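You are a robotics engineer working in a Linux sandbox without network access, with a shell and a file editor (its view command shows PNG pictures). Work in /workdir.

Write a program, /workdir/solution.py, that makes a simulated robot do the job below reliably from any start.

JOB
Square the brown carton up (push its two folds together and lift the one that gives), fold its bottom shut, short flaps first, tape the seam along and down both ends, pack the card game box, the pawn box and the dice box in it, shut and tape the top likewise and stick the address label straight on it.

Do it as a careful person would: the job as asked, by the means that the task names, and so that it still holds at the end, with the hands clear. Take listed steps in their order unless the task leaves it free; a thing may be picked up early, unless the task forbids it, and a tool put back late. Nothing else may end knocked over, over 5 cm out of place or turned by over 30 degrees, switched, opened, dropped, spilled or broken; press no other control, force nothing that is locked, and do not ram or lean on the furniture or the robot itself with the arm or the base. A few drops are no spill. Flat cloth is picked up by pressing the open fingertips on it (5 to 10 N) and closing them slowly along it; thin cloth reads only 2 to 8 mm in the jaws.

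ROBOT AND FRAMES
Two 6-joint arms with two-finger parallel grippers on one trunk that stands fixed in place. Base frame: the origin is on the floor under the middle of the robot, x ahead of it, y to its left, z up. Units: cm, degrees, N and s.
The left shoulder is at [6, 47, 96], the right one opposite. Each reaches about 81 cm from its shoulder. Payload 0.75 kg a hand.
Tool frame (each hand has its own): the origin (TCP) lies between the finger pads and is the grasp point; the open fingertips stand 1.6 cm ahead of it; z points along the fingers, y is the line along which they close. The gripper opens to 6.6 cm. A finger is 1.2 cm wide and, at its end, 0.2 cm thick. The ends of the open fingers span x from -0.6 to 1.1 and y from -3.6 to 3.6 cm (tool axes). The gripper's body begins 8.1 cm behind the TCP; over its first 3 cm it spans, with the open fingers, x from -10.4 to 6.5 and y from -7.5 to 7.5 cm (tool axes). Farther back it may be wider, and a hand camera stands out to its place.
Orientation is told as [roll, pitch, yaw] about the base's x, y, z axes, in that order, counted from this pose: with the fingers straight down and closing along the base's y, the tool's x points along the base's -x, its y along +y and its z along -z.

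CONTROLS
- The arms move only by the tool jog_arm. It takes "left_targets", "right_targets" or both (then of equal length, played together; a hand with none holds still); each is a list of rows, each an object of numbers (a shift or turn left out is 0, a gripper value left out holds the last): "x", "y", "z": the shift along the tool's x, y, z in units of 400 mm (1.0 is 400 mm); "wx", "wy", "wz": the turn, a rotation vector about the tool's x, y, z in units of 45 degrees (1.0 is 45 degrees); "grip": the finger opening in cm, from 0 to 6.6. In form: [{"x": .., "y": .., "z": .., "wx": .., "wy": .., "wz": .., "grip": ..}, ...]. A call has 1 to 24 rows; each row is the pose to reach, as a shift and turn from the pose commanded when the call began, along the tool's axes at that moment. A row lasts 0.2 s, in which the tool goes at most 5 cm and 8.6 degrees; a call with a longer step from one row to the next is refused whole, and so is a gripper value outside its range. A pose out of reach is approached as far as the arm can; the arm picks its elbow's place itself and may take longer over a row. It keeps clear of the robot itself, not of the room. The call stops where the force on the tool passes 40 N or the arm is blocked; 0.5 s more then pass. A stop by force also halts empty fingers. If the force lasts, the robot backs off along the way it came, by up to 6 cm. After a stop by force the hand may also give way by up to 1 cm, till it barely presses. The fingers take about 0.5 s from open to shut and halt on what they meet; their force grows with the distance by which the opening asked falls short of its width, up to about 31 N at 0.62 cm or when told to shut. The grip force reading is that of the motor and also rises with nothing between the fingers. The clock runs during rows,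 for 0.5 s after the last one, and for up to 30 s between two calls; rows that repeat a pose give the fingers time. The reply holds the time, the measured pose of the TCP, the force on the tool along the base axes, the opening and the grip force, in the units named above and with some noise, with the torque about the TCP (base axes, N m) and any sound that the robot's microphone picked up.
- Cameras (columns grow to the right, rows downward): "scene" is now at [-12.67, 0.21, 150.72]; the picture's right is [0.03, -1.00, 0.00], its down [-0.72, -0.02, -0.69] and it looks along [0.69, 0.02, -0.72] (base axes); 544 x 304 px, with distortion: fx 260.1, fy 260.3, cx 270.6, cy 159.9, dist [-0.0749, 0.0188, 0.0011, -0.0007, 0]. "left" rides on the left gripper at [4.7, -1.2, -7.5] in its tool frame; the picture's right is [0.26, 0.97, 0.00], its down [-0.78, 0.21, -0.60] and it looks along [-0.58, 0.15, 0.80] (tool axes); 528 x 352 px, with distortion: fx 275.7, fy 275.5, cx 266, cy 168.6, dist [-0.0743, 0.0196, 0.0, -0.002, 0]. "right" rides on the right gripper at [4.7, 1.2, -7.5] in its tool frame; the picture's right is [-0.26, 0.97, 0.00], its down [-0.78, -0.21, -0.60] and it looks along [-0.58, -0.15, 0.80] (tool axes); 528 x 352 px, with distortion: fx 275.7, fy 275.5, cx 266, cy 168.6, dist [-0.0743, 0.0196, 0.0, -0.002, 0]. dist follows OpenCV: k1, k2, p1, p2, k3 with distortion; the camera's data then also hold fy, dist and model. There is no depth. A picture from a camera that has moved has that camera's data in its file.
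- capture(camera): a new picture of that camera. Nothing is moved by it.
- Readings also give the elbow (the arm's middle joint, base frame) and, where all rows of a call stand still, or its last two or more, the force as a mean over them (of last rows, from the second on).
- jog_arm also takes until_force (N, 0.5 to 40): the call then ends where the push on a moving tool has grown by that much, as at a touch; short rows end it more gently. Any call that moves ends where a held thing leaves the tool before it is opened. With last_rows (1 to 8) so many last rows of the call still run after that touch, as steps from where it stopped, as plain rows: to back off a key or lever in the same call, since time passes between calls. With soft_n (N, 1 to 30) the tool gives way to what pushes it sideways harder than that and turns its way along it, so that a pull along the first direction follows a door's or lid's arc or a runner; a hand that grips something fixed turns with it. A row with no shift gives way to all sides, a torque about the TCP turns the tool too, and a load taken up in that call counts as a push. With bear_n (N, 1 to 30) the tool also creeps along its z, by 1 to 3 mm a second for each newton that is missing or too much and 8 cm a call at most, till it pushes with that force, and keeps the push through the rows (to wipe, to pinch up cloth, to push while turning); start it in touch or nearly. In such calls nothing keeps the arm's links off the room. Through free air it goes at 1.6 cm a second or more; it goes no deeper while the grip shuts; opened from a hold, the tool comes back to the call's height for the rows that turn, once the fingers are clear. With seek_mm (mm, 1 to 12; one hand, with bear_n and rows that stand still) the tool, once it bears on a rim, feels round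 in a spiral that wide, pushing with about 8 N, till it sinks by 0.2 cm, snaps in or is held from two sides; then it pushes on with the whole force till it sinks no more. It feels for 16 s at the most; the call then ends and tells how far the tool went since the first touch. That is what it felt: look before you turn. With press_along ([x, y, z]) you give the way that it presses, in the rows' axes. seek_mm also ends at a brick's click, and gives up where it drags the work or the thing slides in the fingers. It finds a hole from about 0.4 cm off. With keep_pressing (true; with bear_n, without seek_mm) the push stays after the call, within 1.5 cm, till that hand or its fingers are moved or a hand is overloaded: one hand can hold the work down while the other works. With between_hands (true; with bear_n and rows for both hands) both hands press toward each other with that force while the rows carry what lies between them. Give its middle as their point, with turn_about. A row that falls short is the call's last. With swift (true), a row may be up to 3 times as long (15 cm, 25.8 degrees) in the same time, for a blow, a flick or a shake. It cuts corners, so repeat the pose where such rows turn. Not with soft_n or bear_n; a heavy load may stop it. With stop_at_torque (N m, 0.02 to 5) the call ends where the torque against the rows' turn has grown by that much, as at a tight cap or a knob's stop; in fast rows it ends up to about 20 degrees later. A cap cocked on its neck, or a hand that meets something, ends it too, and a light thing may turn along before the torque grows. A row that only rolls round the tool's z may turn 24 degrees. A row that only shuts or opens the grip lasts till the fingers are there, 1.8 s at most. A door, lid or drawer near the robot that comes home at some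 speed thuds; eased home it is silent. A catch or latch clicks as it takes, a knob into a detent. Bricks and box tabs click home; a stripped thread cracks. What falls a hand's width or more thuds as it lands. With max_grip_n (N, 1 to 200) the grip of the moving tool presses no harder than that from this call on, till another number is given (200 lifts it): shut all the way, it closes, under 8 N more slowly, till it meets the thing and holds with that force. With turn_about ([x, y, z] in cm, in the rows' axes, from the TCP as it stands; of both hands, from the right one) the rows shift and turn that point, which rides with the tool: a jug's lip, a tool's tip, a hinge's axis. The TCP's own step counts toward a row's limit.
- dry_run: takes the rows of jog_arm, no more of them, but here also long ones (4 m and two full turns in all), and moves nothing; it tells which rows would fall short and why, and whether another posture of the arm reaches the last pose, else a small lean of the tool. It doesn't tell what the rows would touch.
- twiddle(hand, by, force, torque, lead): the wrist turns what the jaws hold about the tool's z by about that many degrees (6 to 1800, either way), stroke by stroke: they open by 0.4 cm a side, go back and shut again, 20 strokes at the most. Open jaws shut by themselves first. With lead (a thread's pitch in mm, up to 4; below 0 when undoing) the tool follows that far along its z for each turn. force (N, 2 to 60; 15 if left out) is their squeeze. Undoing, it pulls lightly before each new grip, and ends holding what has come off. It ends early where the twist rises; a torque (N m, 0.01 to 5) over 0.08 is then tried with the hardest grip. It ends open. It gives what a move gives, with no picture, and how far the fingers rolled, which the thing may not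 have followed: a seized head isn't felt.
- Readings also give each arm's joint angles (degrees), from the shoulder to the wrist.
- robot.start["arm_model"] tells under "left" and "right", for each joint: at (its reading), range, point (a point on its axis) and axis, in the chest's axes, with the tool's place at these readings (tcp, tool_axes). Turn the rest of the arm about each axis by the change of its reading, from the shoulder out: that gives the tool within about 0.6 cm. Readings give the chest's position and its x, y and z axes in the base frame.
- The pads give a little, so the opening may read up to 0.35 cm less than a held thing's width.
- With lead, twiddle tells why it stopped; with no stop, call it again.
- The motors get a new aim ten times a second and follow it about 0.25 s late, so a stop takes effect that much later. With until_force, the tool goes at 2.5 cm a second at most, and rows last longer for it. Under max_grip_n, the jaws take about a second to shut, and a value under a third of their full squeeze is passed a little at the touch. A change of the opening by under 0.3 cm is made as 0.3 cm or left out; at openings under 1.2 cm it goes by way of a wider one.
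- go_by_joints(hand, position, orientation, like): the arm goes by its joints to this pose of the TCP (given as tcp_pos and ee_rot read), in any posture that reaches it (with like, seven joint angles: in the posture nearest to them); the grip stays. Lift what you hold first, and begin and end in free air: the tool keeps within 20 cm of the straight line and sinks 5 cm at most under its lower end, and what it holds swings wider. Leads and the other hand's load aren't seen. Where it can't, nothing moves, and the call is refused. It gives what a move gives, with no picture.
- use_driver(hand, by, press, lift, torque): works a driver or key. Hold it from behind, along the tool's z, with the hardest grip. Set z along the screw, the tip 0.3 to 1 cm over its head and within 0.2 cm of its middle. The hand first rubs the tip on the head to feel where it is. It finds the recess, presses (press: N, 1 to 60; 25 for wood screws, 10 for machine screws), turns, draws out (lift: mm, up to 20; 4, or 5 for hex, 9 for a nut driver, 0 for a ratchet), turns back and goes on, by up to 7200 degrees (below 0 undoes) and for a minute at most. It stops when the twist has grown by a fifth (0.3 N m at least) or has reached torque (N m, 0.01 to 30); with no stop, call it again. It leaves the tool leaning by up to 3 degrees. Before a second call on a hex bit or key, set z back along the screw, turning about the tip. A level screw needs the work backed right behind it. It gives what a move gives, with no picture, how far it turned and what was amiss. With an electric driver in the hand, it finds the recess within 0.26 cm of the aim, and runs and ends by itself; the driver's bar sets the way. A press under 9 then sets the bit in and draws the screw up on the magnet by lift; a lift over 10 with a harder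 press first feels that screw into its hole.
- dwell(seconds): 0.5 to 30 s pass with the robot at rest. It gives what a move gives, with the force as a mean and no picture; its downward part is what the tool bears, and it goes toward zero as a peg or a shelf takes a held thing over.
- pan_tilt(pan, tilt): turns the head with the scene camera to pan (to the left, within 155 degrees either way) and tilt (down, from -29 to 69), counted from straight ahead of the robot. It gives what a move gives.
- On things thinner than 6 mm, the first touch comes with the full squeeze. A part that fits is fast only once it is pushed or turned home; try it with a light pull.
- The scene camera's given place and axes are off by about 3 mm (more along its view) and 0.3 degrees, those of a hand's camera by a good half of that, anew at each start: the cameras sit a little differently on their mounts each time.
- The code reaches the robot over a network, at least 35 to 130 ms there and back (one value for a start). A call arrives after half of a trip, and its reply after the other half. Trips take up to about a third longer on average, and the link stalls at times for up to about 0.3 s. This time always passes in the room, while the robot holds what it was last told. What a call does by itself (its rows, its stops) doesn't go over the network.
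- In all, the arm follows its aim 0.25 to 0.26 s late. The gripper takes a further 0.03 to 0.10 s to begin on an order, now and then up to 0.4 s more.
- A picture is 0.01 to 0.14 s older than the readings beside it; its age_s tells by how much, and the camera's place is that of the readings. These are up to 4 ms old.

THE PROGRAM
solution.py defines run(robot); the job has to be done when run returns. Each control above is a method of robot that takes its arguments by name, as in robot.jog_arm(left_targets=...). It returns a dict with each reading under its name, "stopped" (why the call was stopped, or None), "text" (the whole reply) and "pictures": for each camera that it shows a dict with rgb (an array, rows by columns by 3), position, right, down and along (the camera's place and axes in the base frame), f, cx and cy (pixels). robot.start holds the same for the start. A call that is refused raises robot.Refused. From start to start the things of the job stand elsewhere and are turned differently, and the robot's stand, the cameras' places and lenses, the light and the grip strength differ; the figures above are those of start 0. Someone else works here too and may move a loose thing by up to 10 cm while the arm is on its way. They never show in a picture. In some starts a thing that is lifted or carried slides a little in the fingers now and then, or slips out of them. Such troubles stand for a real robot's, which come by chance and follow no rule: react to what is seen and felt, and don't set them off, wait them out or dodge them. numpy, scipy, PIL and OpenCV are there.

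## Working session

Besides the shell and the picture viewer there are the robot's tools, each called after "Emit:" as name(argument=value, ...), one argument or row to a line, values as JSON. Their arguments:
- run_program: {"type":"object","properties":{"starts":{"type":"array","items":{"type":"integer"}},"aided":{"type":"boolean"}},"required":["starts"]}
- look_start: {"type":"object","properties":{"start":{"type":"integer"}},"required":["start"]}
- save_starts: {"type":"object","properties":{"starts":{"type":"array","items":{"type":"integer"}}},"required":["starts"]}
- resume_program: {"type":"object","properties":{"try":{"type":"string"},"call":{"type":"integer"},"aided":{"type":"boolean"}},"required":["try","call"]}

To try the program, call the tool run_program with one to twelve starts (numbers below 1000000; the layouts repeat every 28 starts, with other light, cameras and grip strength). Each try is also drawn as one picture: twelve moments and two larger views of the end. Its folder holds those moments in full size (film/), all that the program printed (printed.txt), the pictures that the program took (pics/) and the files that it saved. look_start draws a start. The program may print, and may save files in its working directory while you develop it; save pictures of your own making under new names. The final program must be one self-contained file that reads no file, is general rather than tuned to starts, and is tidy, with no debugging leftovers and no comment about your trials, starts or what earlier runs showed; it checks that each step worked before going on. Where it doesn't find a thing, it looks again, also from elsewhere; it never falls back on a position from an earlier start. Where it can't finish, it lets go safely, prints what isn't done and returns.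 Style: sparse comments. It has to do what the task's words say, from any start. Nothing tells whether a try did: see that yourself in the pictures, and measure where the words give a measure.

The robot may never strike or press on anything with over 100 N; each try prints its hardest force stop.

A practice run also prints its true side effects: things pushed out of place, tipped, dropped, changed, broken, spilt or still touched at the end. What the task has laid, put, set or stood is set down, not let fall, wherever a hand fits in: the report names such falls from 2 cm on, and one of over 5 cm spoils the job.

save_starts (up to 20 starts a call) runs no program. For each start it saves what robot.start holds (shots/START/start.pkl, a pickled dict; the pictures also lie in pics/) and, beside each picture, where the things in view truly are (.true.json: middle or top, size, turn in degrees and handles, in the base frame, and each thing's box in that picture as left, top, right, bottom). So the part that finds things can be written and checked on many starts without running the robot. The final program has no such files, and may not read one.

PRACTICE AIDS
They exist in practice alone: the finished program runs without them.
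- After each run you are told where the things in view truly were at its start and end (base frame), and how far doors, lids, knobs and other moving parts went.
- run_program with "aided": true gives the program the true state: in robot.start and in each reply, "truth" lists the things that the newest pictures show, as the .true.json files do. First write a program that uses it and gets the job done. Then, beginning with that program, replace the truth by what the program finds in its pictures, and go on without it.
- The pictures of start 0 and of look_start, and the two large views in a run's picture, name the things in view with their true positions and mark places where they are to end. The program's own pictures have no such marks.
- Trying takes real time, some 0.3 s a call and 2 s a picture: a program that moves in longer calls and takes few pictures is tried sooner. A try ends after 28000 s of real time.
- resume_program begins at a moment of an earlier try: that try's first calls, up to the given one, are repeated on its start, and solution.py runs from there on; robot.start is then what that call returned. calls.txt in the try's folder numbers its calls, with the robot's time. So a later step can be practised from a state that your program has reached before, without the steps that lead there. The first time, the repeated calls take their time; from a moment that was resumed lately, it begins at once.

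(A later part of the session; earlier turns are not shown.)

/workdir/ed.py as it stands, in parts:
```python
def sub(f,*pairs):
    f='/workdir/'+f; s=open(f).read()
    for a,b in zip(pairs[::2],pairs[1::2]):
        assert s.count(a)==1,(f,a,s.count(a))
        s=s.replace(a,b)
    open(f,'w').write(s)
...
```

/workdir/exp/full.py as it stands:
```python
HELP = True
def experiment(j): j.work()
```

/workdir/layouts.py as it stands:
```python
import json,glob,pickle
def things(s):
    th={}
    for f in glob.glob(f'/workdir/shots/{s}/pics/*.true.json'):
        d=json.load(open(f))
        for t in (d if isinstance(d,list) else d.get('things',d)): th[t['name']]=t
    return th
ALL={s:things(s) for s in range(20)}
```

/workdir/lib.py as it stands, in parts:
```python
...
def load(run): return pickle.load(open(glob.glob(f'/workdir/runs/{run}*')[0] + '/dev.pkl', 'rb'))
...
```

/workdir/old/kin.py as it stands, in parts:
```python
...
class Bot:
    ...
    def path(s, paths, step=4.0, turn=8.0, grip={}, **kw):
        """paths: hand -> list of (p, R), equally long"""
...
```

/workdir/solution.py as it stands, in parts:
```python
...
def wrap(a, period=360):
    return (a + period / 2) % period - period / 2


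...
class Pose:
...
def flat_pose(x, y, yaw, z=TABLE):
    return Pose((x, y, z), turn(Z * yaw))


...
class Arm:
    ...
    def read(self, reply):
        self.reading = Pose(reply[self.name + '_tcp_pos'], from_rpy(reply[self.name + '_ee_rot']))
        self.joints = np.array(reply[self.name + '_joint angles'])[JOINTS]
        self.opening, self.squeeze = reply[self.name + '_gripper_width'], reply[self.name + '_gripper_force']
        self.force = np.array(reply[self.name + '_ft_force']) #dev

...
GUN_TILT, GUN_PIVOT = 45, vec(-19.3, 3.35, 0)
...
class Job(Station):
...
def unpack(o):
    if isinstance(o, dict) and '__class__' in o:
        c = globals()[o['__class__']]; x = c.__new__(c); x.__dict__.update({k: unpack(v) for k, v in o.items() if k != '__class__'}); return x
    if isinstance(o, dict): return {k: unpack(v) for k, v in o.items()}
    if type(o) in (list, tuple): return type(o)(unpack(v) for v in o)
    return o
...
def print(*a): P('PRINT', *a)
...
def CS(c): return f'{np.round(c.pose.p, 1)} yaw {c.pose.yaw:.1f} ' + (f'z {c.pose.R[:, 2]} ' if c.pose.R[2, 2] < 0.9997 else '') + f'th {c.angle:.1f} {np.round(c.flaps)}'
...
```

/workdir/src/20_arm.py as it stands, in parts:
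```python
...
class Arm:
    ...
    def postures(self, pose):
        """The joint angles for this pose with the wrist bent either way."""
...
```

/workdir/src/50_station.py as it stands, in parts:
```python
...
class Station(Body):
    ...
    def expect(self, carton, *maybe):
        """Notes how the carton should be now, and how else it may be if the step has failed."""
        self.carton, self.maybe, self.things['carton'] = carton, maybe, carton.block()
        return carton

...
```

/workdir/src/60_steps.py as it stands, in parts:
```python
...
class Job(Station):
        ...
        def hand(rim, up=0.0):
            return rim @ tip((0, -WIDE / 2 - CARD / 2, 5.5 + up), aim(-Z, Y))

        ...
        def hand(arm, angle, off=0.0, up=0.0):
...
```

```bash
cd /workdir && sed -n 1,290p src/60_steps.py
```

```text
# For each box: how high over the board it is let go in the carton, and how far the hand is rolled there.
STOWAGE = {'card game box': (1.0, 0), 'pawn box': (1.3, -9), 'dice box': (4.2, -9)}


class Job(Station):
    def insist(self, step, *args, sides=(), tries=4):
        """Does a step; where it fails, clears the hands, looks anew and does it again."""
        for _ in range(tries - 1):
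            try:
                return step(*args)
            except Failed as trouble:
                print(f'{trouble}; trying again')
                TROUBLE(self) #dev
                self.let_go()
                self.see_carton(sides)
        return step(*args)

    def closed_in(self, way):
        """How much nearer to each other the hands have come than they were sent, along this way from left to right."""
        return sum(arm.side * (arm.pose.p - arm.goal.p) @ way for arm in self.arms)

    def square_up(self, forces):
        """Pushes the folds together, lifts the right one and bends it on past square, against the spring-back."""
        left, right = self.arms
        start, first, force = self.carton.base, self.carton.angle if self.carton.angle > 7 else 2, next(forces)
        across = start.R @ Y
        shift = min(max(start.p[1] + 17, 6), (self.board.inv() @ start.p)[1] + 9)

        def base(angle):
            return start.shifted(-across * np.interp(angle, (45, 60, 75, 88), (0, min(shift, 7), min(shift, 12), shift)))

        def stop(angle, lean, off=0.0, up=0.0):
            tilt = np.interp(angle, (15, 45, 60, 75, 88), (22, 28, 35, 40, 44))
            axes = turn(Z * lean[0]) @ turn(-Y * lean[1]) @ aim(heading(-90, 90 - tilt), X)
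            touch = vec(-2.5, LONG / 2 + 0.3 + off, 1.1 * sind(tilt) + angle / 90 + up)
            return base(angle) @ tip(touch, axes, (-0.55, 0, 1.6))

        def lift(angle, off=0.0, up=0.0):
            tilt = np.interp(angle, (30, 70, 100, 150), (3.5, 10, 10, 4))
            touch = vec(-2.5, 6.5 - LONG / 2 - WIDE * cosd(angle) - off, 2 * CARD + WIDE * sind(angle) + up)
            return base(angle) @ tip(touch, from_rpy((tilt, 0, 0)), (0, 3.3, 1.6))

        def press(angle, squeeze, down=0.0, up=0.0):
            self.drive({left: [stop(min(angle, 88), lean)], right: [lift(angle, up=up)]}, speed=2 + angle / 20,
                       push={left: -squeeze * across, right: squeeze * across - down * Z})
            if angle in (8, 15): S(left, right); TC(self) #dev
            if self.closed_in(-across) > 2.2:
                raise Failed('the fold slipped off the fingers')

        def stops(lean):
            return [stop(0, lean, -3, 6), stop(0, lean, 1.6, 1), *(stop(angle, lean) for angle in (0, 45, 60, 75, 88)),
                    stop(88, lean, 4, 1), stop(88, lean, 5, 7)]

        lean = min(itertools.product((0, 15, 30), range(0, 31, 5)),
                   key=lambda lean: sum(lean) / 4 + self.effort(left, stops(lean), 'carton', *BOXES))
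        P('shift', shift, 'lean', lean) #dev
        self.reach(right, lift(first, 1, 7), [lift(angle) for angle in (first, 45, 90, 135)], grip=6.6)
        self.reach(left, stop(0, lean, -3, 6), stops(lean), grip=0)
        self.watch_carton()
        self.drive({left: [stop(0, lean, -3, 1.1), stop(0, lean, 1.6, 1.1), stop(0, lean, 1, 0.2)],
                    right: [lift(first, 1, 3), lift(first, 1, 1), lift(first, 0.8, -0.15)]}, speed=5)
        press(first, force, up=-0.15)
        for angle, squeeze in ((8, force), (15, force), (30, 9), (45, 7), (60, 5), (75, 4), (88, 4)):
            if angle > first:
                press(angle, squeeze)
        self.expect(Carton.lying(base(88), 100))
        self.drive({left: [stop(88, lean, 4, 1)], right: [lift(100, up=0.4)]}, speed=5, push={right: 2 * across - 8 * Z})
        self.move(left, stop(88, lean, 5, 7))
        self.park(left)
        self.move(right, *(lift(angle, up=0.6) for angle in (110, 120, 128, 136)), speed=6, push={right: 1.5 * across - 6 * Z})
        self.take(self.robot.dwell(seconds=8))
        self.move(right, *(lift(angle, up=0.6) for angle in (120, 105, 95)), speed=8)
        self.move(right, *(lift(angle, up=0.8) for angle in (85, 75)), lift(70, 1, 5), speed=3)
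        self.expect(Carton.lying(base(88), 80))
        if self.see_carton().angle < 66:
            raise Failed('the carton has sprung back')

    def stand_up(self, spot):
        """Stands the lying tube on its far end, by the upper long flap of the near one."""
        if self.carton.upright:
            return
        arm, was = self.right, self.carton.other_end()
        goal = Carton.standing(*spot.p[:2], spot.yaw, was.angle)
        hinge, along, normal = was.flap(RIGHT_SIDE, 0)

        def carried(part, up, nearer):
            tilt = min(90, 126 * part)
            x, y, _ = was.pose.p + (goal.pose.p - was.pose.p) * min(1, 2 * part) - X * nearer * sind(180 * part)
            axes = turn(Z * (spot.yaw - was.pose.yaw) * part) @ was.pose.R @ turn(X * tilt)
            return Pose((x, y, TABLE + (HIGH / 2 + FLAP) * sind(tilt) + (WIDE / 2 + CARD) * cosd(tilt) + up), axes)

        def way(slant, nearer):
            grip = tip(hinge + along * 5.5 + X * sind(slant), aim(X * sind(slant) - along * cosd(slant), -normal))
            return [was.pose @ grip.shifted(along * back) for back in (7, 0)] + [
                carried(part, up, nearer) @ grip for part, up in ((0, 2.5), *((k / 7, 6) for k in range(1, 7)), (1, 2), (1, 0))]

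        poses = min(itertools.starmap(way, itertools.product((10, 20, 0), (0, 4, 8))), key=lambda poses: arm.best_track(poses)[1])
        self.reach(arm, poses[0], poses[1:], grip=4)
        self.watch_carton()
        self.move(arm, poses[1], speed=6)
        self.seize(arm, 'carton', 0.1, 0.7)
        self.expect(goal, self.carton)
        arm.load = (0.08, 10 * Z)
        self.move(arm, *poses[2:-1], speed=8)
        arm.load = (0.0, np.zeros(3))
        self.move(arm, poses[-1], speed=3)
        self.release(arm, 4)
        self.move(arm, poses[-1].shifted(5 * Z), speed=8)
        if not self.see_carton().upright:
            raise Failed('the carton has not stayed up')

    def swivel(self, spot):
        """Brings the standing carton to the spot and turns it, by a long flap."""
        arm = self.right

        def hand(rim, up=0.0):
            return rim @ tip((0, -WIDE / 2 - CARD / 2, 5.5 + up), aim(-Z, Y))

        for _ in range(4):
            was = self.carton
            goal = Carton.standing(*spot.p[:2], spot.yaw, was.angle, was.flaps, was.sealed)
            miss = goal.pose.minus(was.pose)
            if abs(miss[2]) < 5 and np.linalg.norm(miss[3:]) < 2 or max(was.flaps[2:]) > 20:
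                return
            way = [hand(was.rim.toward(goal.rim, t), 1.5) for t in np.linspace(0, 1, 7)]
            way = arm.either_way([hand(was.rim, 5), hand(was.rim), *way, hand(goal.rim), hand(goal.rim, 5)])
            self.reach(arm, way[0], way[1:], grip=4)
            self.watch_carton()
            self.move(arm, way[1], speed=8)
            self.seize(arm, 'carton', 0.1, 0.7)
            self.expect(goal, *[was] * (abs(miss[2]) > 45))
            self.move(arm, *way[2:-2], speed=8)
            self.move(arm, way[-2], speed=3)
            self.release(arm, 4)
            self.move(arm, way[-1], speed=8)
            self.see_carton()
        raise Failed('the carton could not be turned')

    def fold_short_flaps(self):
        """Both at once and with the pads' edges, a little toward the sharp corners, which also squares the tube."""
        self.swivel(self.spot(-60, -14))
        carton = self.carton

        def gap(angle):
            return np.interp(angle, (45, 75), (2.6, 1.3))

        def hand(arm, angle, off=0.0, up=0.0):
            side, squared = NEAR_END if arm is self.left else FAR_END, np.interp(angle, (0, 30), (carton.angle, 90))
            hinge, along, normal = Carton(Pose(), squared).flap(side, angle)
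            _, _, slant, outward = Carton(Pose(), squared).wall(side)
            dip = min(np.interp(angle, (0, 20, 35, 50, 70, 90, 130), (55, 70, 73, 67, 57, 55, 63)), steepest[arm])
            touch = hinge + along * np.interp(angle, (45, 90), (6.0, 5.2)) + normal * (CARD / 2 + off) + up * Z
            touch += slant * arm.side * np.clip(0.075 * (90 - carton.angle), -1.3, 1.3)
            axes = aim(-outward * cosd(dip) - Z * sind(dip), arm.side * Z)
            return carton.pose @ tip(touch, axes, (0, -arm.side * gap(angle) / 2, 1.6))

        steepest = dict.fromkeys(self.arms, 73)
        for arm in (self.right, self.left):
            while steepest[arm] > 55 and not arm.postures(hand(arm, 25, -0.7, 0.5)):
                steepest[arm] -= 3
            self.reach(arm, hand(arm, 0, 3, 3), [hand(arm, angle) for angle in (0, 20, 35, 60, 90, 118)], grip=gap(0))
        P('steepest', *steepest.values()) #dev
        self.watch_carton()
        self.drive({arm: [hand(arm, 0, 1)] for arm in self.arms}, speed=8)
        for angle, inward, down in ((8, 1.5, 0), (20, 3, 0.5), (35, 4, 2), (50, 3.5, 3), (70, 2, 4), (90, 0, 5), (118, -1, 5)):
            self.drive({arm: [hand(arm, angle)] for arm in self.arms}, speed=4, grip=gap(angle), firm=True,
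                       push={arm: carton.pose.R @ vec(arm.side * inward, 0, -down) for arm in self.arms})
            if angle in (20,): TC(self) #dev
            if angle == 35:
                self.carton = Carton(carton.pose, 90, np.maximum(carton.flaps, (35, 35, 0, 0)), carton.sealed)
                if abs(self.watch_carton(slack=3).angle - 90) > 25:
                    raise Failed('the carton is giving way sideways')
        self.drive({arm: [hand(arm, 90), hand(arm, 70), hand(arm, 70, 3, 3)] for arm in self.arms}, speed=6)
        self.carton.flaps[:2] = 60
        if min(self.see_carton(ENDS).flaps[:2]) < 35:
            raise Failed('a short flap is still up')

    def crease(self, side):
        """Squeezes a short flap against its wall until it stays below the rim."""
        if abs(self.carton.pose.yaw + 60) > 12 or np.linalg.norm((self.carton.pose.p - self.spot(-60, -14).p)[:2]) > 3:
            self.swivel(self.spot(-60, -14))
        arm, carton = self.right, self.carton
        middle, _, slant, normal = carton.wall(side)

        def hand(up):
            return carton.rim @ tip(middle - 1.7 * normal + 2 * slant + up * Z, pointing(180 - carton.angle, 76))

        self.reach(arm, hand(9.5), [hand(-4.1)], grip=6.6)
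        self.watch_carton()
        self.move(arm, hand(-4.1), speed=7)
        self.grip(arm, 2.0)
        self.take(self.robot.dwell(seconds=10))
        P('crease', arm.opening, arm.squeeze) #dev
        if arm.squeeze < 1.5:
            raise Failed('the fingers missed a short flap')
        self.grip(arm, 6.6)
        self.move(arm, hand(9.5), speed=10)
        carton.flaps[side] = 94
        self.see_carton()

    def fold_long_flaps(self):
        """Folds both at once; the left hand then holds them down."""
        self.swivel(self.spot(-30))
        gap, rest = 2.8, {self.left: self.carton.flaps[LEFT_SIDE], self.right: self.carton.flaps[RIGHT_SIDE]}

        def hand(arm, angle, off=0.0, up=0.0):
            angle, out = max(angle, rest[arm] - 15), CARD / 2 + off
            x = -1.5 - arm.side * np.interp(angle, (35, 70), (0, 2))
            y, z = arm.side * (8.2 - 6 * sind(angle) + out * cosd(angle)), 6 * cosd(angle) + out * sind(angle) + up
            if arm is self.left:
                return self.carton.rim @ tip((x, y, z), aim(heading(-50, 45), Y), (0.5, gap / 2, 1.6))
            return self.carton.rim @ tip((x, y, z), aim(heading(90, 48), Y), (0, -gap / 2, 1.6))

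        for arm in (self.right, self.left):
            self.reach(arm, hand(arm, 0, 2, 4), [hand(arm, angle) for angle in (0, 35, 70, 90)], grip=gap)
        self.watch_carton()
        self.drive({arm: [hand(arm, 0, 1)] for arm in self.arms}, speed=8)
        for angle, inward, down in ((8, 1.5, 0), (20, 3, 0.5), (35, 4, 2), (50, 4, 3), (70, 3, 5), (90, 1, 8)):
            self.drive({arm: [hand(arm, angle)] for arm in self.arms}, speed=4, firm=True,
                       push={arm: self.carton.pose.R @ vec(0, -arm.side * inward, -down)
                             for arm in self.arms if angle >= rest[arm]})
            self.carton.flaps[2:] = np.maximum(self.carton.flaps[2:], angle)
            if angle == 35:
                self.carton = self.watch_carton(LONG_SIDES, slack=4)
                if min(self.carton.flaps[2:]) < 15:
                    raise Jammed('a long flap is stuck against a short one')
        TC(self) #dev
        self.hold(self.carton.rim @ tip((-5.3, 0, 0.2), pointing(-45, 45), (0.55, 0, 1.6)), grip=6.6)
        self.move(self.right, self.right.goal.shifted(self.carton.pose.R @ vec(0, -4, 5)), speed=8)
        S(self.left) #dev
        if self.see_carton(LONG_SIDES, [self.right]).flaps[RIGHT_SIDE] < 72:
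            raise Failed('a long flap has sprung up')

    def hold(self, pose, **options):
        self.move(self.left, pose, speed=5, push={self.left: -12 * Z}, **options)

    def take_gun(self):
        """Grips the handle lightly, lets the gun swing down in the fingers and then holds it fast."""
        arm = self.right

        def way(turned, nearer, aside):
            gun = self.things['tape gun'].pose
            eased = gun.turned(Z * turned, gun @ GUN_PIVOT).shifted(gun.R @ vec(-nearer, aside, 0))
            poses = [tipped(gun, 0), tipped(gun, 3)] + [tipped(eased, angle) for angle in np.linspace(5, GUN_TILT, 6)]
            return [poses[0].shifted(8 * Z), *poses, poses[-1].shifted(6 * Z - 2 * X)]

        def easiest():
            """The gun may have to be drawn aside a little before the wrist can tip it up."""
            easings, best = itertools.product(range(-24, 25, 4), range(-6, 16, 3), (0, -3, 3, -6)), (np.inf, (0, 0, 0))
            for price, easing in sorted((abs(a) + abs(b) + 1.5 * abs(c), (a, b, c)) for a, b, c in easings):
                if price + 20 < best[0]:
                    best = min(best, (arm.best_track(way(*easing))[1] + price, easing))
            P('gun', best) #dev
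            return way(*best[1])

        self.find('tape gun', [arm])
        poses = easiest()
        self.reach(arm, poses[0], poses[1:], grip=6.6)
        self.gun_home = self.confirm(arm, 'tape gun')
        self.gun_way = easiest()
        self.move(arm, self.gun_way[1].shifted(4.5 * Z), speed=8, grip=5.5)
        self.settle(arm)
        self.move(arm, self.gun_way[1], speed=6)
        self.seize(arm, 'tape gun', 1.7, 3.2, 12)
        del self.things['tape gun']
        arm.load = (0.2, GUN_GRIP.inv() @ vec(-15, 4.5, 0))
        self.move(arm, *self.gun_way[2:-1], speed=6)
        self.grip(arm, 0)
        arm.load, arm.cargo = (0.35, GUN_GRIP.inv() @ vec(-12, 4.5, 0)), GUN_GRIP.inv() @ GUN_OUTLINE
        self.move(arm, self.gun_way[-1], speed=8)
        aside = np.r_[-14, arm.goal_joints[1:]]
        self.way_back = [np.r_[aside[:5], -65], aside, arm.goal_joints]
        self.glide(arm, aside, self.way_back[0])

    def return_gun(self):
        arm = self.right
        self.glide(arm, *self.way_back)
        self.move(arm, self.gun_way[-2].shifted(0.2 * Z), speed=6)
        arm.load, arm.cargo = (0.2, GUN_GRIP.inv() @ vec(-15, 4.5, 0)), np.zeros((0, 3))
        self.grip(arm, 0, 12)
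        self.move(arm, *self.gun_way[-3:0:-1], speed=6)
        self.release(arm, 5.5)
        self.note('tape gun', self.gun_home)
        self.move(arm, arm.goal.shifted(9 * Z), speed=8)

    def lay_tape(self, strip):
        def make_way():
            beside = strip.top @ tip((0, 6.4, 0.2), pointing(-60, 38), (0.55, 0, 1.6))
```

```bash
cd /workdir && sed -n 290,570p src/60_steps.py; cat mk dryall dry.py lg ed.py
```

```text
            beside = strip.top @ tip((0, 6.4, 0.2), pointing(-60, 38), (0.55, 0, 1.6))
            self.move(self.left, self.left.goal.shifted(2 * Z), beside.shifted(2 * Z), grip=4, speed=10)
            self.hold(beside)

        self.move(self.right, strip.top @ gun_at(16, -3, 90, -14) @ GUN_GRIP, speed=12)
        strip.hover('far', -4.5, 2.4, speed=10)
        strip.run('far', (-4.5, -2.4, -1.4))
        strip.go(13.8, 2.8, 90)
        strip.hover('top', 8.6, 1.3)
        strip.run('top', (8.6, 5.8, 3.0, 0.2, -2.6, -5.4, -8.3, -9.5), make_way)
        strip.go(-13.8, 3.2, 26, speed=8)
        strip.hover('near', -1.0, 1.0)
        strip.run('near', (-1.0, -3.0, -3.8))
        self.heard('snap')
        strip.go(-16.5, -2, 26, speed=8)
        for z in (4, 8, 12):
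            strip.go(-18, z, 45, speed=8)
            if self.heard('snap'):
                break

    def seal(self, stuck):
        try:
            self.fold_long_flaps()
        except Jammed:
            self.let_go()
            self.see_carton(LONG_SIDES)
            for side in ENDS:
                self.crease(side)
            self.fold_long_flaps()
        self.take_gun()
        GT(self) #dev
        strip, trail = Strip(self, self.carton.rim, stuck), self.right.trail.copy()
        try:
            self.lay_tape(strip)
        finally:
            strip.leave()
            self.right.trail = trail
            self.move(self.left, self.left.goal.shifted(4 * Z), speed=8)
            GT(self) #dev
            if self.right.held:
                self.return_gun()
        if min(self.see_carton(LONG_SIDES).flaps[2:]) < 75:
            stuck['top'].clear()
        if len(stuck['top']) < 5 or not stuck['far'] or not stuck['near']:
            raise Failed('the tape has not stuck all along')

    def flip(self):
        """Turns the carton over between both hands, whose open fingers straddle two opposite edges."""
        was, depth = self.carton, 2.3
        if was.sealed:
            return
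        corner = was.wall(NEAR_END)[0] + was.wall(LEFT_SIDE)[0] + heading(-45) * (3.3 - CARD * 2 ** 0.5)
        axis, (x, y), low = unit(-corner), self.spot(30).p[:2], TABLE + HIGH / 2 + CARD + depth
        start = was.pose.shifted(-depth * Z)
        stages = [(0, start), (0, start.shifted(3 * Z))]
        stages += [(t, flat_pose(x, y, -40 - 8 * t, TABLE + 21 - 3 * t)) for t in np.linspace(0, 1, 13)]
        stages += [(1, flat_pose(x, y, -48, low + up)) for up in (2, 0)]

        def hand(arm, stage, off=0.0, up=0.0):
            t, frame = stage
            dip = 20 * cosd(180 * t) - 17 if arm is self.left else 33 * cosd(180 * t) + 3
            inward = heading(-45) * arm.side
            touch = arm.side * corner - inward * (off + 0.55 * abs(sind(dip)))
            frame = frame.turned(frame.R @ axis * 180 * t).shifted(up * Z)
            return frame @ tip(touch, aim(inward * cosd(dip) - Z * sind(dip), heading(45)))

        def carry(stages, force=7.0, off=0.0, up=0.0, speed=8):
            self.drive({arm: [hand(arm, stage, off, up) for stage in stages] for arm in self.arms}, speed, spin=25,
                       push={arm: stages[-1][1].R @ axis * force * arm.side for arm in self.arms})

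        for arm in (self.right, self.left):
            self.reach(arm, hand(arm, stages[0], 5, 5), [hand(arm, stage) for stage in stages], grip=6.6)
        self.watch_carton()
        carry(stages[:1], 0, off=3.5)
        carry(stages[:1], 0, off=0.5, speed=5)
        carry(stages[:1], speed=3)
        yaw = -48 + 2 * np.degrees(np.arctan2(axis[1], axis[0]))
        self.expect(Carton.standing(x, y, yaw, 180 - was.angle, sealed=True), was)
        for part in (stages[1:2], stages[2:6], stages[6:11], stages[11:-1]):
            carry(part)
            TC(self); P('closed in', self.closed_in(part[-1][1].R @ axis)) #dev
            if self.closed_in(part[-1][1].R @ axis) > 2.5:
                raise Failed('the carton slipped from between the hands')
        carry(stages[-1:], speed=4)
        carry(stages[-1:], 0)
        carry(stages[-1:], 0, off=4, speed=6)
        carry(stages[-1:], 0, off=6, up=5)
        if not self.see_carton().sealed:
            raise Failed('the carton has not been turned over')

    def box_grips(self, arm, name, pose, tilts=(15,), rolls=(0,), offsets=(0,)):
        """The ways, in the box's frame, in which this hand can take it there, with their cost; the best first."""
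        width, height = BOXES[name][1:]
        grips, opening = [], arm.opening
        arm.opening = min(width + 1.8, 6.6)
        for way, tilt, roll, offset in itertools.product((0, 180), tilts, rolls, offsets):
            low = max(0.3 + 0.55 * sind(tilt) + arm.opening / 2 * abs(sind(roll)), height - 2.1)
            grip = tip((offset + (height / 2 - low) * sind(tilt), 0, low), pointing(0, 90 - tilt)).turned(X * roll)
            grip = grip.turned(Z * way, np.zeros(3))
            track, cost = arm.best_track([(pose @ grip).shifted(8 * Z), pose @ grip])
            room = -1 if track is None else self.room(arm, track, ('table', name)).min()
            if room > 0.1:
                grips.append((cost / 10 + tilt / 20 + abs(roll) / 4 + abs(offset) + 3 / min(room, 3), arm, grip))
        arm.opening = opening
        return sorted(grips, key=lambda choice: choice[0])

    def pick(self, arm, name, grip):
        width, pose = BOXES[name][1], self.things[name].pose
        self.lookout(arm, pose.p + 2 * Z, (pose @ grip).R, [(pose @ grip).shifted(8 * Z), pose @ grip])
        pose = self.confirm(arm, name)
        self.move(arm, (pose @ grip).shifted(8 * Z), (pose @ grip).shifted(3.5 * Z), speed=10, grip=min(width + 1.8, 6.6))
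        self.picture(arm.name) #dev
        self.settle(arm, within=0.12)
        self.move(arm, pose @ grip, speed=5)
        self.seize(arm, name, width - 0.6, width + 0.6, 10)
        arm.cargo, arm.load = Block(grip.inv(), *BOUNDS[name][1:]).points(), (0.08, np.zeros(3))
        del self.things[name]
        self.move(arm, arm.goal.shifted(8 * Z), speed=10)

    def put(self, arm, name, pose):
        self.move(arm, pose.shifted(1.5 * Z), speed=7)
        self.move(arm, pose, speed=3)
        S(arm) #dev
        self.release(arm, min(BOXES[name][1] + 1.4, 6.6))

    def relay_place(self, name, arm, grip):
        """A free place on the board where this hand can put the box for the right one to take."""
        kept, places = self.things.pop(name), []
        for x, y, yaw in itertools.product(range(28, 50, 3), range(-9, 13, 3), (25, 55, 85, -95, -125, -155)):
            pose = flat_pose(x, y, yaw)
            outline = Block(pose, *BOUNDS[name][1:]).points(3)
            room = min(block.distance(outline).min() for key, block in self.things.items() if key != 'table')
            if room > 2 and (np.abs(self.board.inv() @ outline)[:, :2] < MAT).all() and np.hypot(x - 6, y + 47) < 65:
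                places.append((np.hypot(x - 35, y - 2) - 2 * min(room, 5), pose))
        self.things[name], best = kept, (np.inf, None)
        for _, pose in sorted(places, key=lambda place: place[0]):
            cost = self.effort(arm, [(pose @ grip).shifted(8 * Z), pose @ grip], name)
            grips = self.box_grips(self.right, name, pose) if cost < 40 else []
            if grips and cost / 10 + grips[0][0] < best[0]:
                best = (cost / 10 + grips[0][0], pose)
            if best[0] < 5:
                break
        return best[1]

    def relay(self, name):
        """Brings the box to where the right hand, which alone reaches into the carton, can take it well."""
        grips = [choice for arm in self.arms for choice in self.box_grips(
            arm, name, self.things[name].pose, (0, 15, 30, 42), (0, -9, 9, -17, 17), (0, -1.8, 1.8))]
        for _, arm, grip in sorted(grips, key=lambda choice: choice[0])[:6]:
            place = self.relay_place(name, arm, grip)
            if place:
                break
        else:
            raise Failed(f'the {name} cannot be brought within reach')
        P(name, 'relay', arm.name, place.p, place.yaw, to_rpy(grip.R), grip.p) #dev
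        self.park(*(other for other in self.arms if other is not arm))
        self.pick(arm, name, grip)
        self.reach(arm, (place @ grip).shifted(8 * Z), [place @ grip])
        self.put(arm, name, place @ grip)
        self.move(arm, arm.goal.shifted(8 * Z), speed=8)
        self.note(name, place)
        self.park(self.left)

    def pack(self, name):
        """The boxes go side by side and the dice on the pawns, low enough for the short flaps to swing past them."""
        right, (level, roll) = self.right, STOWAGE[name]
        if name not in self.things and name in self.contents():
            return
        self.swivel(self.spot(-90, -26))
        camera = next(self.views(self.arms))
        for other in BOXES:
            if other == name or other in self.things:
                self.find(other, camera=camera)
        grips = self.box_grips(right, name, self.things[name].pose)
        if not grips or grips[0][0] > 6:
            self.relay(name)
            grips = self.box_grips(right, name, self.things[name].pose)
        if not grips:
            raise Failed(f'the right hand cannot take the {name}')
        self.pick(right, name, grips[0][2])
        floor = flat_pose(*self.carton.pose.p[:2], self.carton.pose.yaw)

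        def way_in(yaw):
            """The gripper's rail barely fits, so it goes in rolled, one end after the other."""
            seated = Pose(level * Z, turn(Z * yaw)) @ grips[0][2]

            def hand(z, roll, aside):
                return floor @ seated.turned(X * roll, seated @ (-9 * Z)).shifted(vec(0, aside, z - seated.p[2]))

            side, low = np.sign(roll) or 1, seated.p[2]
            entry = [hand(z, 12 * side, aside * side) for z, aside in ((23, 0), (15.5, 0.7), (12.3, 0.7), (11, -0.6), (9, -0.6))]
            sweep = [] if roll else [hand(low + 0.2, 20, 0.3), hand(low + 0.2, 25, 0.5), hand(low + 3, 20, 0)]
            return [*entry, hand(low, roll, 0), *sweep, hand(9, 12 * side, 0), entry[0]]

        poses = min(map(way_in, (0, 180)), key=lambda poses: right.best_track(poses)[1])
        self.reach(right, poses[0], poses[1:])
        self.watch_carton(slack=0.9)
        self.move(right, poses[1], speed=8)
        self.settle(right, within=0.12)
        self.move(right, *poses[2:5], speed=4)
        S(right) #dev
        self.put(right, name, poses[5])
        if not roll:
            self.move(right, poses[6], speed=4)
            self.move(right, poses[7], speed=3, grip=5.6)
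        self.move(right, *poses[6 if roll else 8:], speed=8)
        inside = self.contents()
        for n in BOXES: P(n, np.round(floor.inv() @ W(self) @ SPY.fresh[n]['centre'], 1), SPY.fresh[n]['tilt']) if n in SPY.fresh and n not in self.things else 0 #dev
        self.see_carton()
        if name not in inside:
            raise Failed(f'the {name} is not in the carton')

    def stick_label(self):
        """Peels the label off by its free end, lays it on a flap from the other end on, and smooths it."""
        left, right = self.arms
        place = self.carton.rim @ Pose((0, 3.6, CARD / 2))

        def pinch(x, z):
            return tip((x, 0, z), aim(heading(0, 25), -Z))

        def wipe(x, z=0.0):
            return place @ tip((x, 0, z), pointing(0, 90))

        arc = [pinch(-4.4, 1.1), pinch(-4.2, 2), pinch(-3.4, 4.2), pinch(-2.2, 6.6), pinch(-2.2, 12)]
        self.find('label')
        label = self.things['label'].pose
        self.reach(left, label @ pinch(-13, 8) @ Pose(5 * X), [label @ pinch(-4.4, 0)], grip=6.6)
        label = self.confirm(left, 'label')
        self.move(left, label @ pinch(-7.5, 0.2), speed=6, grip=3)
        self.settle(left, within=0.12)
        self.move(left, label @ pinch(-4.4, 0.2), speed=4)
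        self.seize(left, 'label', -1, 0.3)
        del self.things['label']
        self.move(left, *(label @ pose for pose in arc), speed=3)
        LT(self) #dev
        if self.locate(self.picture('scene'), 'label', label):
            P('label seems to be on the feeder', self.seen[0]) #dev
        left.cargo = np.array([(x, 2.5, 11.5) for x in (-3.8, 3.8)])
        self.reach(left, place @ arc[-1], [place @ arc[0]])
        self.watch_carton()
        self.move(left, place @ pinch(-2.2, 8.5), speed=6)
        self.settle(left, within=0.12)
        LT(self) #dev
        self.move(left, *(place @ pose for pose in arc[-2::-1]), speed=4)
        left.empty()
        self.reach(right, wipe(3.5, 6), [wipe(5), wipe(-5)], grip=4)
        self.move(right, wipe(3.5, 1), speed=6)
        self.move(right, wipe(3.5), speed=3, push={right: -6 * Z})
        self.grip(left, 1.5)
        self.move(left, place @ pinch(-8, 1.5), speed=3)
        self.move(left, place @ pinch(-15, 6), speed=8)
        self.park(left)
        for opening in (4.0, 6.0, 1.6):
            self.move(right, right.goal.shifted(Z), speed=5)
            self.move(right, wipe(5, 1), speed=8, grip=opening)
            self.move(right, wipe(5), speed=3, push={right: -5 * Z})
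            self.move(right, wipe(-5.2), speed=3, push={right: -5 * Z})
            S(right); TC(self); T('address') #dev
        self.move(right, right.goal.shifted(6 * Z), speed=8)
        self.see_carton()

    def close_end(self):
        self.insist(self.fold_short_flaps, sides=ENDS)
        for side in ENDS:
            self.insist(self.crease, side)
        self.insist(self.seal, {'far': set(), 'top': set(), 'near': set()}, sides=LONG_SIDES)

    def work(self):
        self.get_bearings()
        self.survey()
        self.insist(self.square_up, iter((12, 14, 16, 16)))
        self.insist(self.stand_up, self.spot(-60, -14))
        self.close_end()
        self.insist(self.flip)
        for name in BOXES:
            self.insist(self.pack, name, tries=6)
        self.close_end()
        self.insist(self.stick_label)
#!/bin/bash
# mk exp.py [run call]
cd /workdir; { cat src/[1-9]*.py; if [ -n "$2" ]; then echo "RESUME = ('$2', $3)"; else echo "RESUME = None"; fi; cat exp/common.py $1; } > solution.py; python3 -m py_compile solution.py
[ -n "$2" ] && [ -z "$NODRY" ] && python3 dry.py
#!/bin/bash
cd /workdir; export OMP_NUM_THREADS=1 OPENBLAS_NUM_THREADS=1
echo ${@:-$(seq 0 19)} | tr ' ' '\n' | xargs -P2 -I{} sh -c 'LAYOUT={} python3 dry.py > tmp/dry_{}.txt 2>&1'
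for n in ${@:-$(seq 0 19)}; do echo "== $n $(grep -h "shift\|gun (\|steepest" tmp/dry$n/log.txt | cut -d" " -f2- | tr "\n" " ")"; grep -v "^left\|^right\|^ok\|gun tape\|gun hover\|gun press\|make_way\|^  \|^Trace\|^ time" tmp/dry_$n.txt | sed 's/ work / /; s/NEAR //' | cut -c1-110; grep -A99 Trace tmp/dry_$n.txt | grep -o "in [a-z_]*$" | tr '\n' ' '; done
# offline run of solution.py with a robot that follows exactly; catches reach errors
import sys, os, pickle, numpy as np
sys.path.insert(0, '/workdir'); import shape
g = {'__name__': 'sol'}
src = open('/workdir/solution.py').read()
exec(compile(src, 'solution.py', 'exec'), g)
import layouts
N = int(os.environ.get('LAYOUT', 0))
class Stub:
    class Refused(Exception): pass
    def __init__(s): s.start = pickle.load(open(f'/workdir/shots/{N}/start.pkl', 'rb')) if not g['RESUME'] else {}; s.t = 0; s.lo = {}; s.hi = {}; s.near = {}; s.exact = {}
    def __getattr__(s, name):
        def call(**kw):
            job = g['SPY'].job; r = dict(stopped=None, text='', clock=s.t, heard='rip' if name == 'jog_arm' else '')
            tr = {}
            for a in (job.left, job.right):
                tr[a] = [(a.joints, a.opening)]
                q = a.joints; p = a.reading; w = a.opening
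                rows = kw.get(a.name + '_targets')
                if rows:
                    last = g['Pose']()
                    for row in rows:
                        l = g['Pose'](40 * np.array([row[k] for k in 'xyz']), g['turn'](45 * np.array([row['w' + k] for k in 'xyz'])))
                        d = l.minus(last); last = l; w = row.get('grip', w) or 2.17
                        if np.linalg.norm(d[:3]) > 8.6 or np.linalg.norm(d[3:]) > 5: print('ROW TOO LONG', g['SPY'].n, d.round(1))
                        p = a.command @ l; q2 = a.solve(p.shifted(a.errors[12:]), q)[0]
                        if abs(q2 - q).max() > 24: print('FAST JOINT', g['SPY'].n, a.name, (q2 - q).round(), q.round())
                        q = q2; tr[a].append((q, w))
                        s.lo[a.name] = np.minimum(s.lo.get(a.name, q), q); s.hi[a.name] = np.maximum(s.hi.get(a.name, q), q)
                if kw.get('hand') == a.name: q = np.delete(kw['like'], 2); p = a.chain(q)[0]
                if rows and s.exact.get(a) is not None: q = s.exact[a] - a.errors[:6]; p = a.chain(q)[0]
                r.update({a.name + '_tcp_pos': p.p, a.name + '_ee_rot': g['to_rpy'](p.R), a.name + '_joint angles': np.insert(q, 2, 0), a.name + '_ft_force': [0, 0, 0], a.name + '_torque': [0, 0, 0], a.name + '_gripper_width': w, a.name + '_gripper_force': 4})
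            s.exact = {}
            where = [f.name for f in __import__('traceback').extract_stack()[3:-2]]
            n = max(map(len, tr.values())); worst = {}
            for k in sorted(set(range(1, n, 3)) | {n - 1} - {0}):
                cl = {a: shape.cloud(a, t[min(k, len(t) - 1)][0] + a.errors[:6], t[min(k, len(t) - 1)][1]) for a, t in tr.items()}
                found = {'arms': shape.gap(*cl.values())}
                for a, c in cl.items():
                    found[a.name + ' table'] = min((round(float((v[:, 2] - np.where(v[:, 0] < 21, 83.3, 75.9)).min()), 1) + 1.5 * (p == 'finger'), p) for p, v in c.items())
                    for key, ob in job.things.items():
                        if key not in ('table', 'stand') and not (key == 'carton' and set(where) & {'pack', 'crease', 'flip', 'swivel', 'run', 'square_up', 'stand_up', 'fold_short_flaps', 'fold_long_flaps'}): found[a.name + ' ' + key] = min((round(float(ob.distance(v).min()), 1), p) for p, v in c.items() if p != 'finger')
                for key, f in found.items(): worst[key] = min(worst.get(key, f), f)
            for key, f in worst.items():
                if f[0] < (2.5 if key == 'arms' else 1.2) and f[0] < s.near.get((key, *f[1:]), 99) - 0.5: s.near[(key, *f[1:])] = f[0]; print('NEAR', g['SPY'].n + 1, key, *f, *where[-5:-2])
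            s.t += 0.6 + 0.2 * max(len(kw.get(k + '_targets', [])) for k in ('left', 'right')) + kw.get('seconds', 0)
            if name == 'capture': r['pictures'] = {kw['camera']: pickle.load(open('/workdir/shots/0/start.pkl', 'rb'))['pictures'][kw['camera']]}
            return r
        return call
os.makedirs(f'/workdir/tmp/dry{N}', exist_ok=True); os.chdir(f'/workdir/tmp/dry{N}')
r = Stub()
if not g['RESUME']:
    th = layouts.ALL[N]; b = th['packing board']
    def find_board(c): g['SPY'].truth.update(th); return g['flat_pose'](*b['centre'][:2], b['yaw'] + 90)
    g['find_board'] = find_board; g['locate_camera'] = lambda c, b, s: (c.pose, np.eye(6) * 1e-4)
g['Station'].locate = lambda j, c, name, near=None: j.things[name].pose if name in j.things else (lambda p: g['flat_pose'](*p.p[:2], g['wrap'](p.yaw, 180), 75.9 + g['BOUNDS'][name][0]))(g['true_pose'](j, name))
g['Station'].locate_carton = lambda j, c, like, sides=(): (0, like if like.angle > 5 else g['true_carton'](j, g['Carton'].lying(j.board, 2), th))
g['Station'].contents = (lambda f: lambda j: (f(j), list(g['BOXES']))[1])(g['Station'].contents); g['PATIENCE'] = 0; g['Station'].seen = (0,)
def seize(j, arm, name, least, most, force=200): j.grip(arm, max(0.01, (least + most) / 2)); arm.held = (name, least)
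g['Body'].seize = seize
g['TP'] = lambda *a: None; g['TS'] = lambda j, c, *a: c
plain = g['short_steps']
def short_steps(plans):
    out = plain(plans); r.exact = {a: st[:24][-1][3] for a, st in out.items()}; return out
g['short_steps'] = short_steps
g['STIFFNESS'] *= 1e3
g['run'](r)
log = open('log.txt').read()
print(log if len(sys.argv) > 1 else log[log.index('Traceback'):] if 'Traceback' in log else 'ok', 'time', round(r.t))
for k in r.lo: print(k, r.lo[k].round(), r.hi[k].round())
#!/bin/bash
# lg [run dir]: log without tape details
cd /workdir; D=$(ls -d runs/*$1 | tail -1); echo $D; grep -v '\] ~' $D/log.txt | sed 's/^  File.* in /@/' | grep -v '^    \|^Traceback\|^$' | sed 's/  */ /g; s/\[ /[/g; s/ \]/]/g; s/\. / /g; s/\.\]/]/g' | awk '/^@/{printf "%s ",$0;next}1'
def sub(f,*pairs):
    f='/workdir/'+f; s=open(f).read()
    for a,b in zip(pairs[::2],pairs[1::2]):
        assert s.count(a)==1,(f,a,s.count(a))
        s=s.replace(a,b)
    open(f,'w').write(s)
def redef(f,name,text):
    """Replaces the function or method of this name."""
    import re
    f='/workdir/'+f; s=open(f).read()
    m=list(re.finditer(r'^( *)def %s\(' % name,s,re.M)); assert len(m)==1,(name,len(m)); m=m[0]
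    e=re.search(r'\n+ {0,%d}\S' % len(m[1]),s[m.end():])
    end=m.end()+e.start() if e else len(s.rstrip())
    open(f,'w').write(s[:m.start()]+text.strip('\n')+s[end:])
```

```bash
cd /workdir && python3 - <<'E'
from ed import *
sub('src/60_steps.py',"self.expect(goal, *[was] * (abs(miss[2]) > 45))","self.expect(goal, *([was] if abs(miss[2]) > 45 else []))",
"            while steepest[arm] > 55 and not arm.postures(hand(arm, 25, -0.7, 0.5)):",
"            while steepest[arm] > 50 and not all(arm.postures(hand(arm, angle, -0.5, 0.3)) for angle in (20, 35, 50)):")
E
./mk exp/full.py; ./dryall 0 19 2 9
```

```text
== 0 shift 7.68 lean (0, 0) steepest 64 73 gun (np.float64(29.44621651154593), (0, 0, 0)) gun (np.float64(20.174656768464992), (0, 0, 0)) 
154 right carton 0.7 gun lay_tape go move
173 right table 0.3 gun seal return_gun move
sol.Failed: the left arm has no posture for the at [36. -2. 97.]

During handling of the above exception, another exception occurred:

RuntimeError: enough

[350] real time 17.09
in insist in fold_short_flaps in reach in run in experiment in work in close_end in insist == 19 shift 16.49 lean (0, 0) steepest 64 73 gun (inf, (-24, -6, -6)) 
sol.Failed: the right arm has no posture for the at [ 45. -43.  87.]

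During handling of the above exception, another exception occurred:

RuntimeError: enough

[119] real time 9.12
in insist in seal in take_gun in reach in run in experiment in work in close_end in insist == 2 shift 17.06 lean (0, 0) steepest 67 73 gun (np.float64(30.728602657305167), (0, 6, 0)) gun (np.float64(22.556442195489083), (0, 3, 0)) steepest 73 73 gun (np.float64(30.728601705662335), (0, 6, 0)) gun (np.float64(22.55644219548603), (0, 3, 0)) 
154 right carton 0.7 gun lay_tape go move
== 9 shift 6 lean (0, 10) steepest 58 73 gun (np.float64(16.236695702039775), (0, 0, 0)) gun (np.float64(7.696309404458958), (0, 0, 0)) steepest 70 73 gun (np.float64(16.236685741975712), (0, 0, 0)) gun (np.float64(7.696309404458963), (0, 0, 0)) 
155 right carton 0.7 gun lay_tape go move
174 right table 0.3 gun seal return_gun move
```

```bash
cd /workdir && cat lib.py layouts.py | head -60; cat > tmp/g.py <<'E'
import sys, pickle, numpy as np
sys.path.insert(0,'/workdir')
g={'__name__':'sol'}; exec(compile(open('/workdir/solution.py').read(),'solution.py','exec'),g); globals().update({k:v for k,v in g.items() if k[0]!='_'})
def dsnap(n,call=None):
    old=pickle.load(open(f'/workdir/tmp/dry{n}/dev.pkl','rb')); j=Job.__new__(Job); j.__dict__.update(unpack(pickle.loads(old['snaps'][call or max(old['snaps'])]))); j.arms=(j.left,j.right); return j
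if __name__=='__main__':
    j=dsnap(0); print(CS(j.carton), j.board.p, j.board.yaw)
    j=dsnap(19); K=j.things['tape gun'].pose; print(K.p,K.yaw, K@GUN_PIVOT, j.board.p, j.board.yaw)
    import layouts
    for n,th in sorted(layouts.ALL.items()):
        b=th['packing board']; B=flat_pose(*b['centre'][:2], b['yaw']+90); K=B@flat_pose(-0.5,-31.6,10.4,2.9)@Pose((14.15,-5.1,0))
        print(n, b['centre'], round(wrap(B.yaw,180),1), (K@GUN_PIVOT).round(1), round(K.yaw,1), [ (t['centre'],t['yaw']) for k,t in th.items() if 'tape gun' in k])
E
python3 tmp/g.py; grep -n steepest tmp/dry0/log.txt
```

```text
# offline access to the library: from lib import *
import glob, pickle, os, functools
exec(''.join(open(f).read() for f in sorted(glob.glob('/workdir/src/[1-9]*.py'))))
del print
@functools.lru_cache(4)
def load(run): return pickle.load(open(glob.glob(f'/workdir/runs/{run}*')[0] + '/dev.pkl', 'rb'))
class SPY: n = 0; truth = {}; fresh = {}
def snap(run, n):
    """The job as it was after call n, and that call's picture if any."""
    old = load(run)
    j = Job.__new__(Job); j.__dict__.update(unpack(pickle.loads(old['snaps'][n]))); j.arms = (j.left, j.right)
    for a in j.arms: a.__dict__.setdefault('cargo', np.zeros((0, 3)))
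    j.__dict__.setdefault('things', {})
    if old.get('backdrop'): j.backdrop = unpack(old['backdrop'])
    else:
        src = old if 5 in old['pics'] else load('007'); c = Camera(*src['pics'][min(src['pics'])]); j.backdrop = c
    SPY.truth = {}; SPY.n = n
    for e in old['log']:
        if e['n'] <= n: SPY.truth.update(e['truth']); SPY.fresh = e['truth']
    cam = None
    if n in old['pics']:
        cam = Camera(*old['pics'][n]); cam = cam.at(cam.pose if cam.name == 'scene' else getattr(j, cam.name).camera_pose())
    return j, cam
def flush(): print('\n'.join(re.sub(r' +', ' ', l) for l in LINES)); LINES.clear()
import json,glob,pickle
def things(s):
    th={}
    for f in glob.glob(f'/workdir/shots/{s}/pics/*.true.json'):
        d=json.load(open(f))
        for t in (d if isinstance(d,list) else d.get('things',d)): th[t['name']]=t
    return th
ALL={s:things(s) for s in range(20)}
7:[56] steepest 64 73Traceback (most recent call last):
  File "/workdir/tmp/g.py", line 7, in <module>
    j=dsnap(0); print(CS(j.carton), j.board.p, j.board.yaw)
                ~~~~~^^^^^^^^^^^^^^^^^^^^^^^^^^^^^^^^^^^^^^
  File "solution.py", line 1873, in print
    def print(*a): P('PRINT', *a)
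                   ~^^^^^^^^^^^^^
  File "solution.py", line 1872, in P
    LINES.append(f'[{SPY.n}] ' + ' '.join(str(np.round(x, 2)) if isinstance(x, (np.ndarray, float)) else str(x) for x in a))
                     ^^^
NameError: name 'SPY' is not defined. Did you mean: 'Spy'?
```

```bash
cd /workdir && cat >> lib.py <<'E'
def dsnap(n, call=None):
    old = pickle.load(open(f'/workdir/tmp/dry{n}/dev.pkl', 'rb')); j = Job.__new__(Job); j.__dict__.update(unpack(pickle.loads(old['snaps'][call or max(old['snaps'])]))); j.arms = (j.left, j.right); return j
E
cat > tmp/g.py <<'E'
import sys; sys.path.insert(0,'/workdir')
from lib import *
j=dsnap(0); print(CS(j.carton), j.board.p, j.board.yaw)
j=dsnap(19); K=j.things['tape gun'].pose; print(K.p,K.yaw, K@GUN_PIVOT, j.board.p, j.board.yaw)
import layouts
for n,th in sorted(layouts.ALL.items()):
    b=th['packing board']; B=flat_pose(*b['centre'][:2], wrap(b['yaw']+90,180)); K=B@flat_pose(-0.5,-31.6,10.4,2.9)@Pose((14.15,-5.1,0))
    print(n, b['centre'][:2], round(B.yaw,1), (K@GUN_PIVOT).round(1)[:2], round(K.yaw,1), [ (t['centre'][:2],t['yaw']) for k,t in th.items() if 'tape gun' in k])
E
python3 tmp/g.py
```

```text
[ 43.  -14.   81.2] yaw -60.0 th 90.0 [0. 0. 0. 0.] [ 47.5 -17.5  75.9] -7.0
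[ 63.64 -42.91  78.8 ] 9.400000000000007 [ 44.05 -42.75  78.8 ] [49.9 -8.6 75.9] -1.0
0 [47.5, -17.5] -7.0 [ 38.1 -50.9] 3.4 []
1 [48.4, -22.1] -14.0 [ 35.  -54.1] -3.6 []
2 [52.9, -4.9] 15.0 [ 56.7 -39.3] 25.4 []
3 [50.4, -20.2] 5.0 [ 48.2 -54.8] 15.4 []
4 [45.1, -7.5] 4.0 [ 42.3 -42. ] 14.4 []
5 [44.8, -22.7] 2.0 [ 40.7 -57.1] 12.4 []
6 [47.6, -11.9] 7.0 [ 46.6 -46.5] 17.4 []
7 [48.3, -12.9] 6.0 [ 46.7 -47.5] 16.4 []
8 [48.6, -18.1] -4.0 [ 41.  -51.9] 6.4 [([45.9, -49.6], 6.0)]
9 [47.0, -24.5] -4.0 [ 39.4 -58.3] 6.4 []
10 [49.9, -15.4] 11.0 [ 51.3 -50. ] 21.4 []
11 [44.7, -23.1] -6.0 [ 35.9 -56.6] 4.4 [([40.6, -54.5], 4.0)]
12 [49.8, -10.0] -10.0 [ 38.7 -42.8] 0.4 []
13 [47.9, -14.5] -11.0 [ 36.2 -47.1] -0.6 [([41.6, -45.4], -1.0)]
14 [45.1, -22.4] -7.0 [ 35.7 -55.8] 3.4 [([40.7, -53.7], 3.0)]
15 [47.5, -9.1] 10.0 [ 48.3 -43.7] 20.4 []
16 [49.4, -11.8] 5.0 [ 47.2 -46.4] 15.4 []
17 [47.4, -16.6] 6.0 [ 45.8 -51.2] 16.4 []
18 [50.5, -23.9] -8.0 [ 40.5 -57.1] 2.4 [([45.4, -55.1], 2.0)]
19 [49.9, -8.6] -1.0 [ 44.1 -42.8] 9.4 []
```

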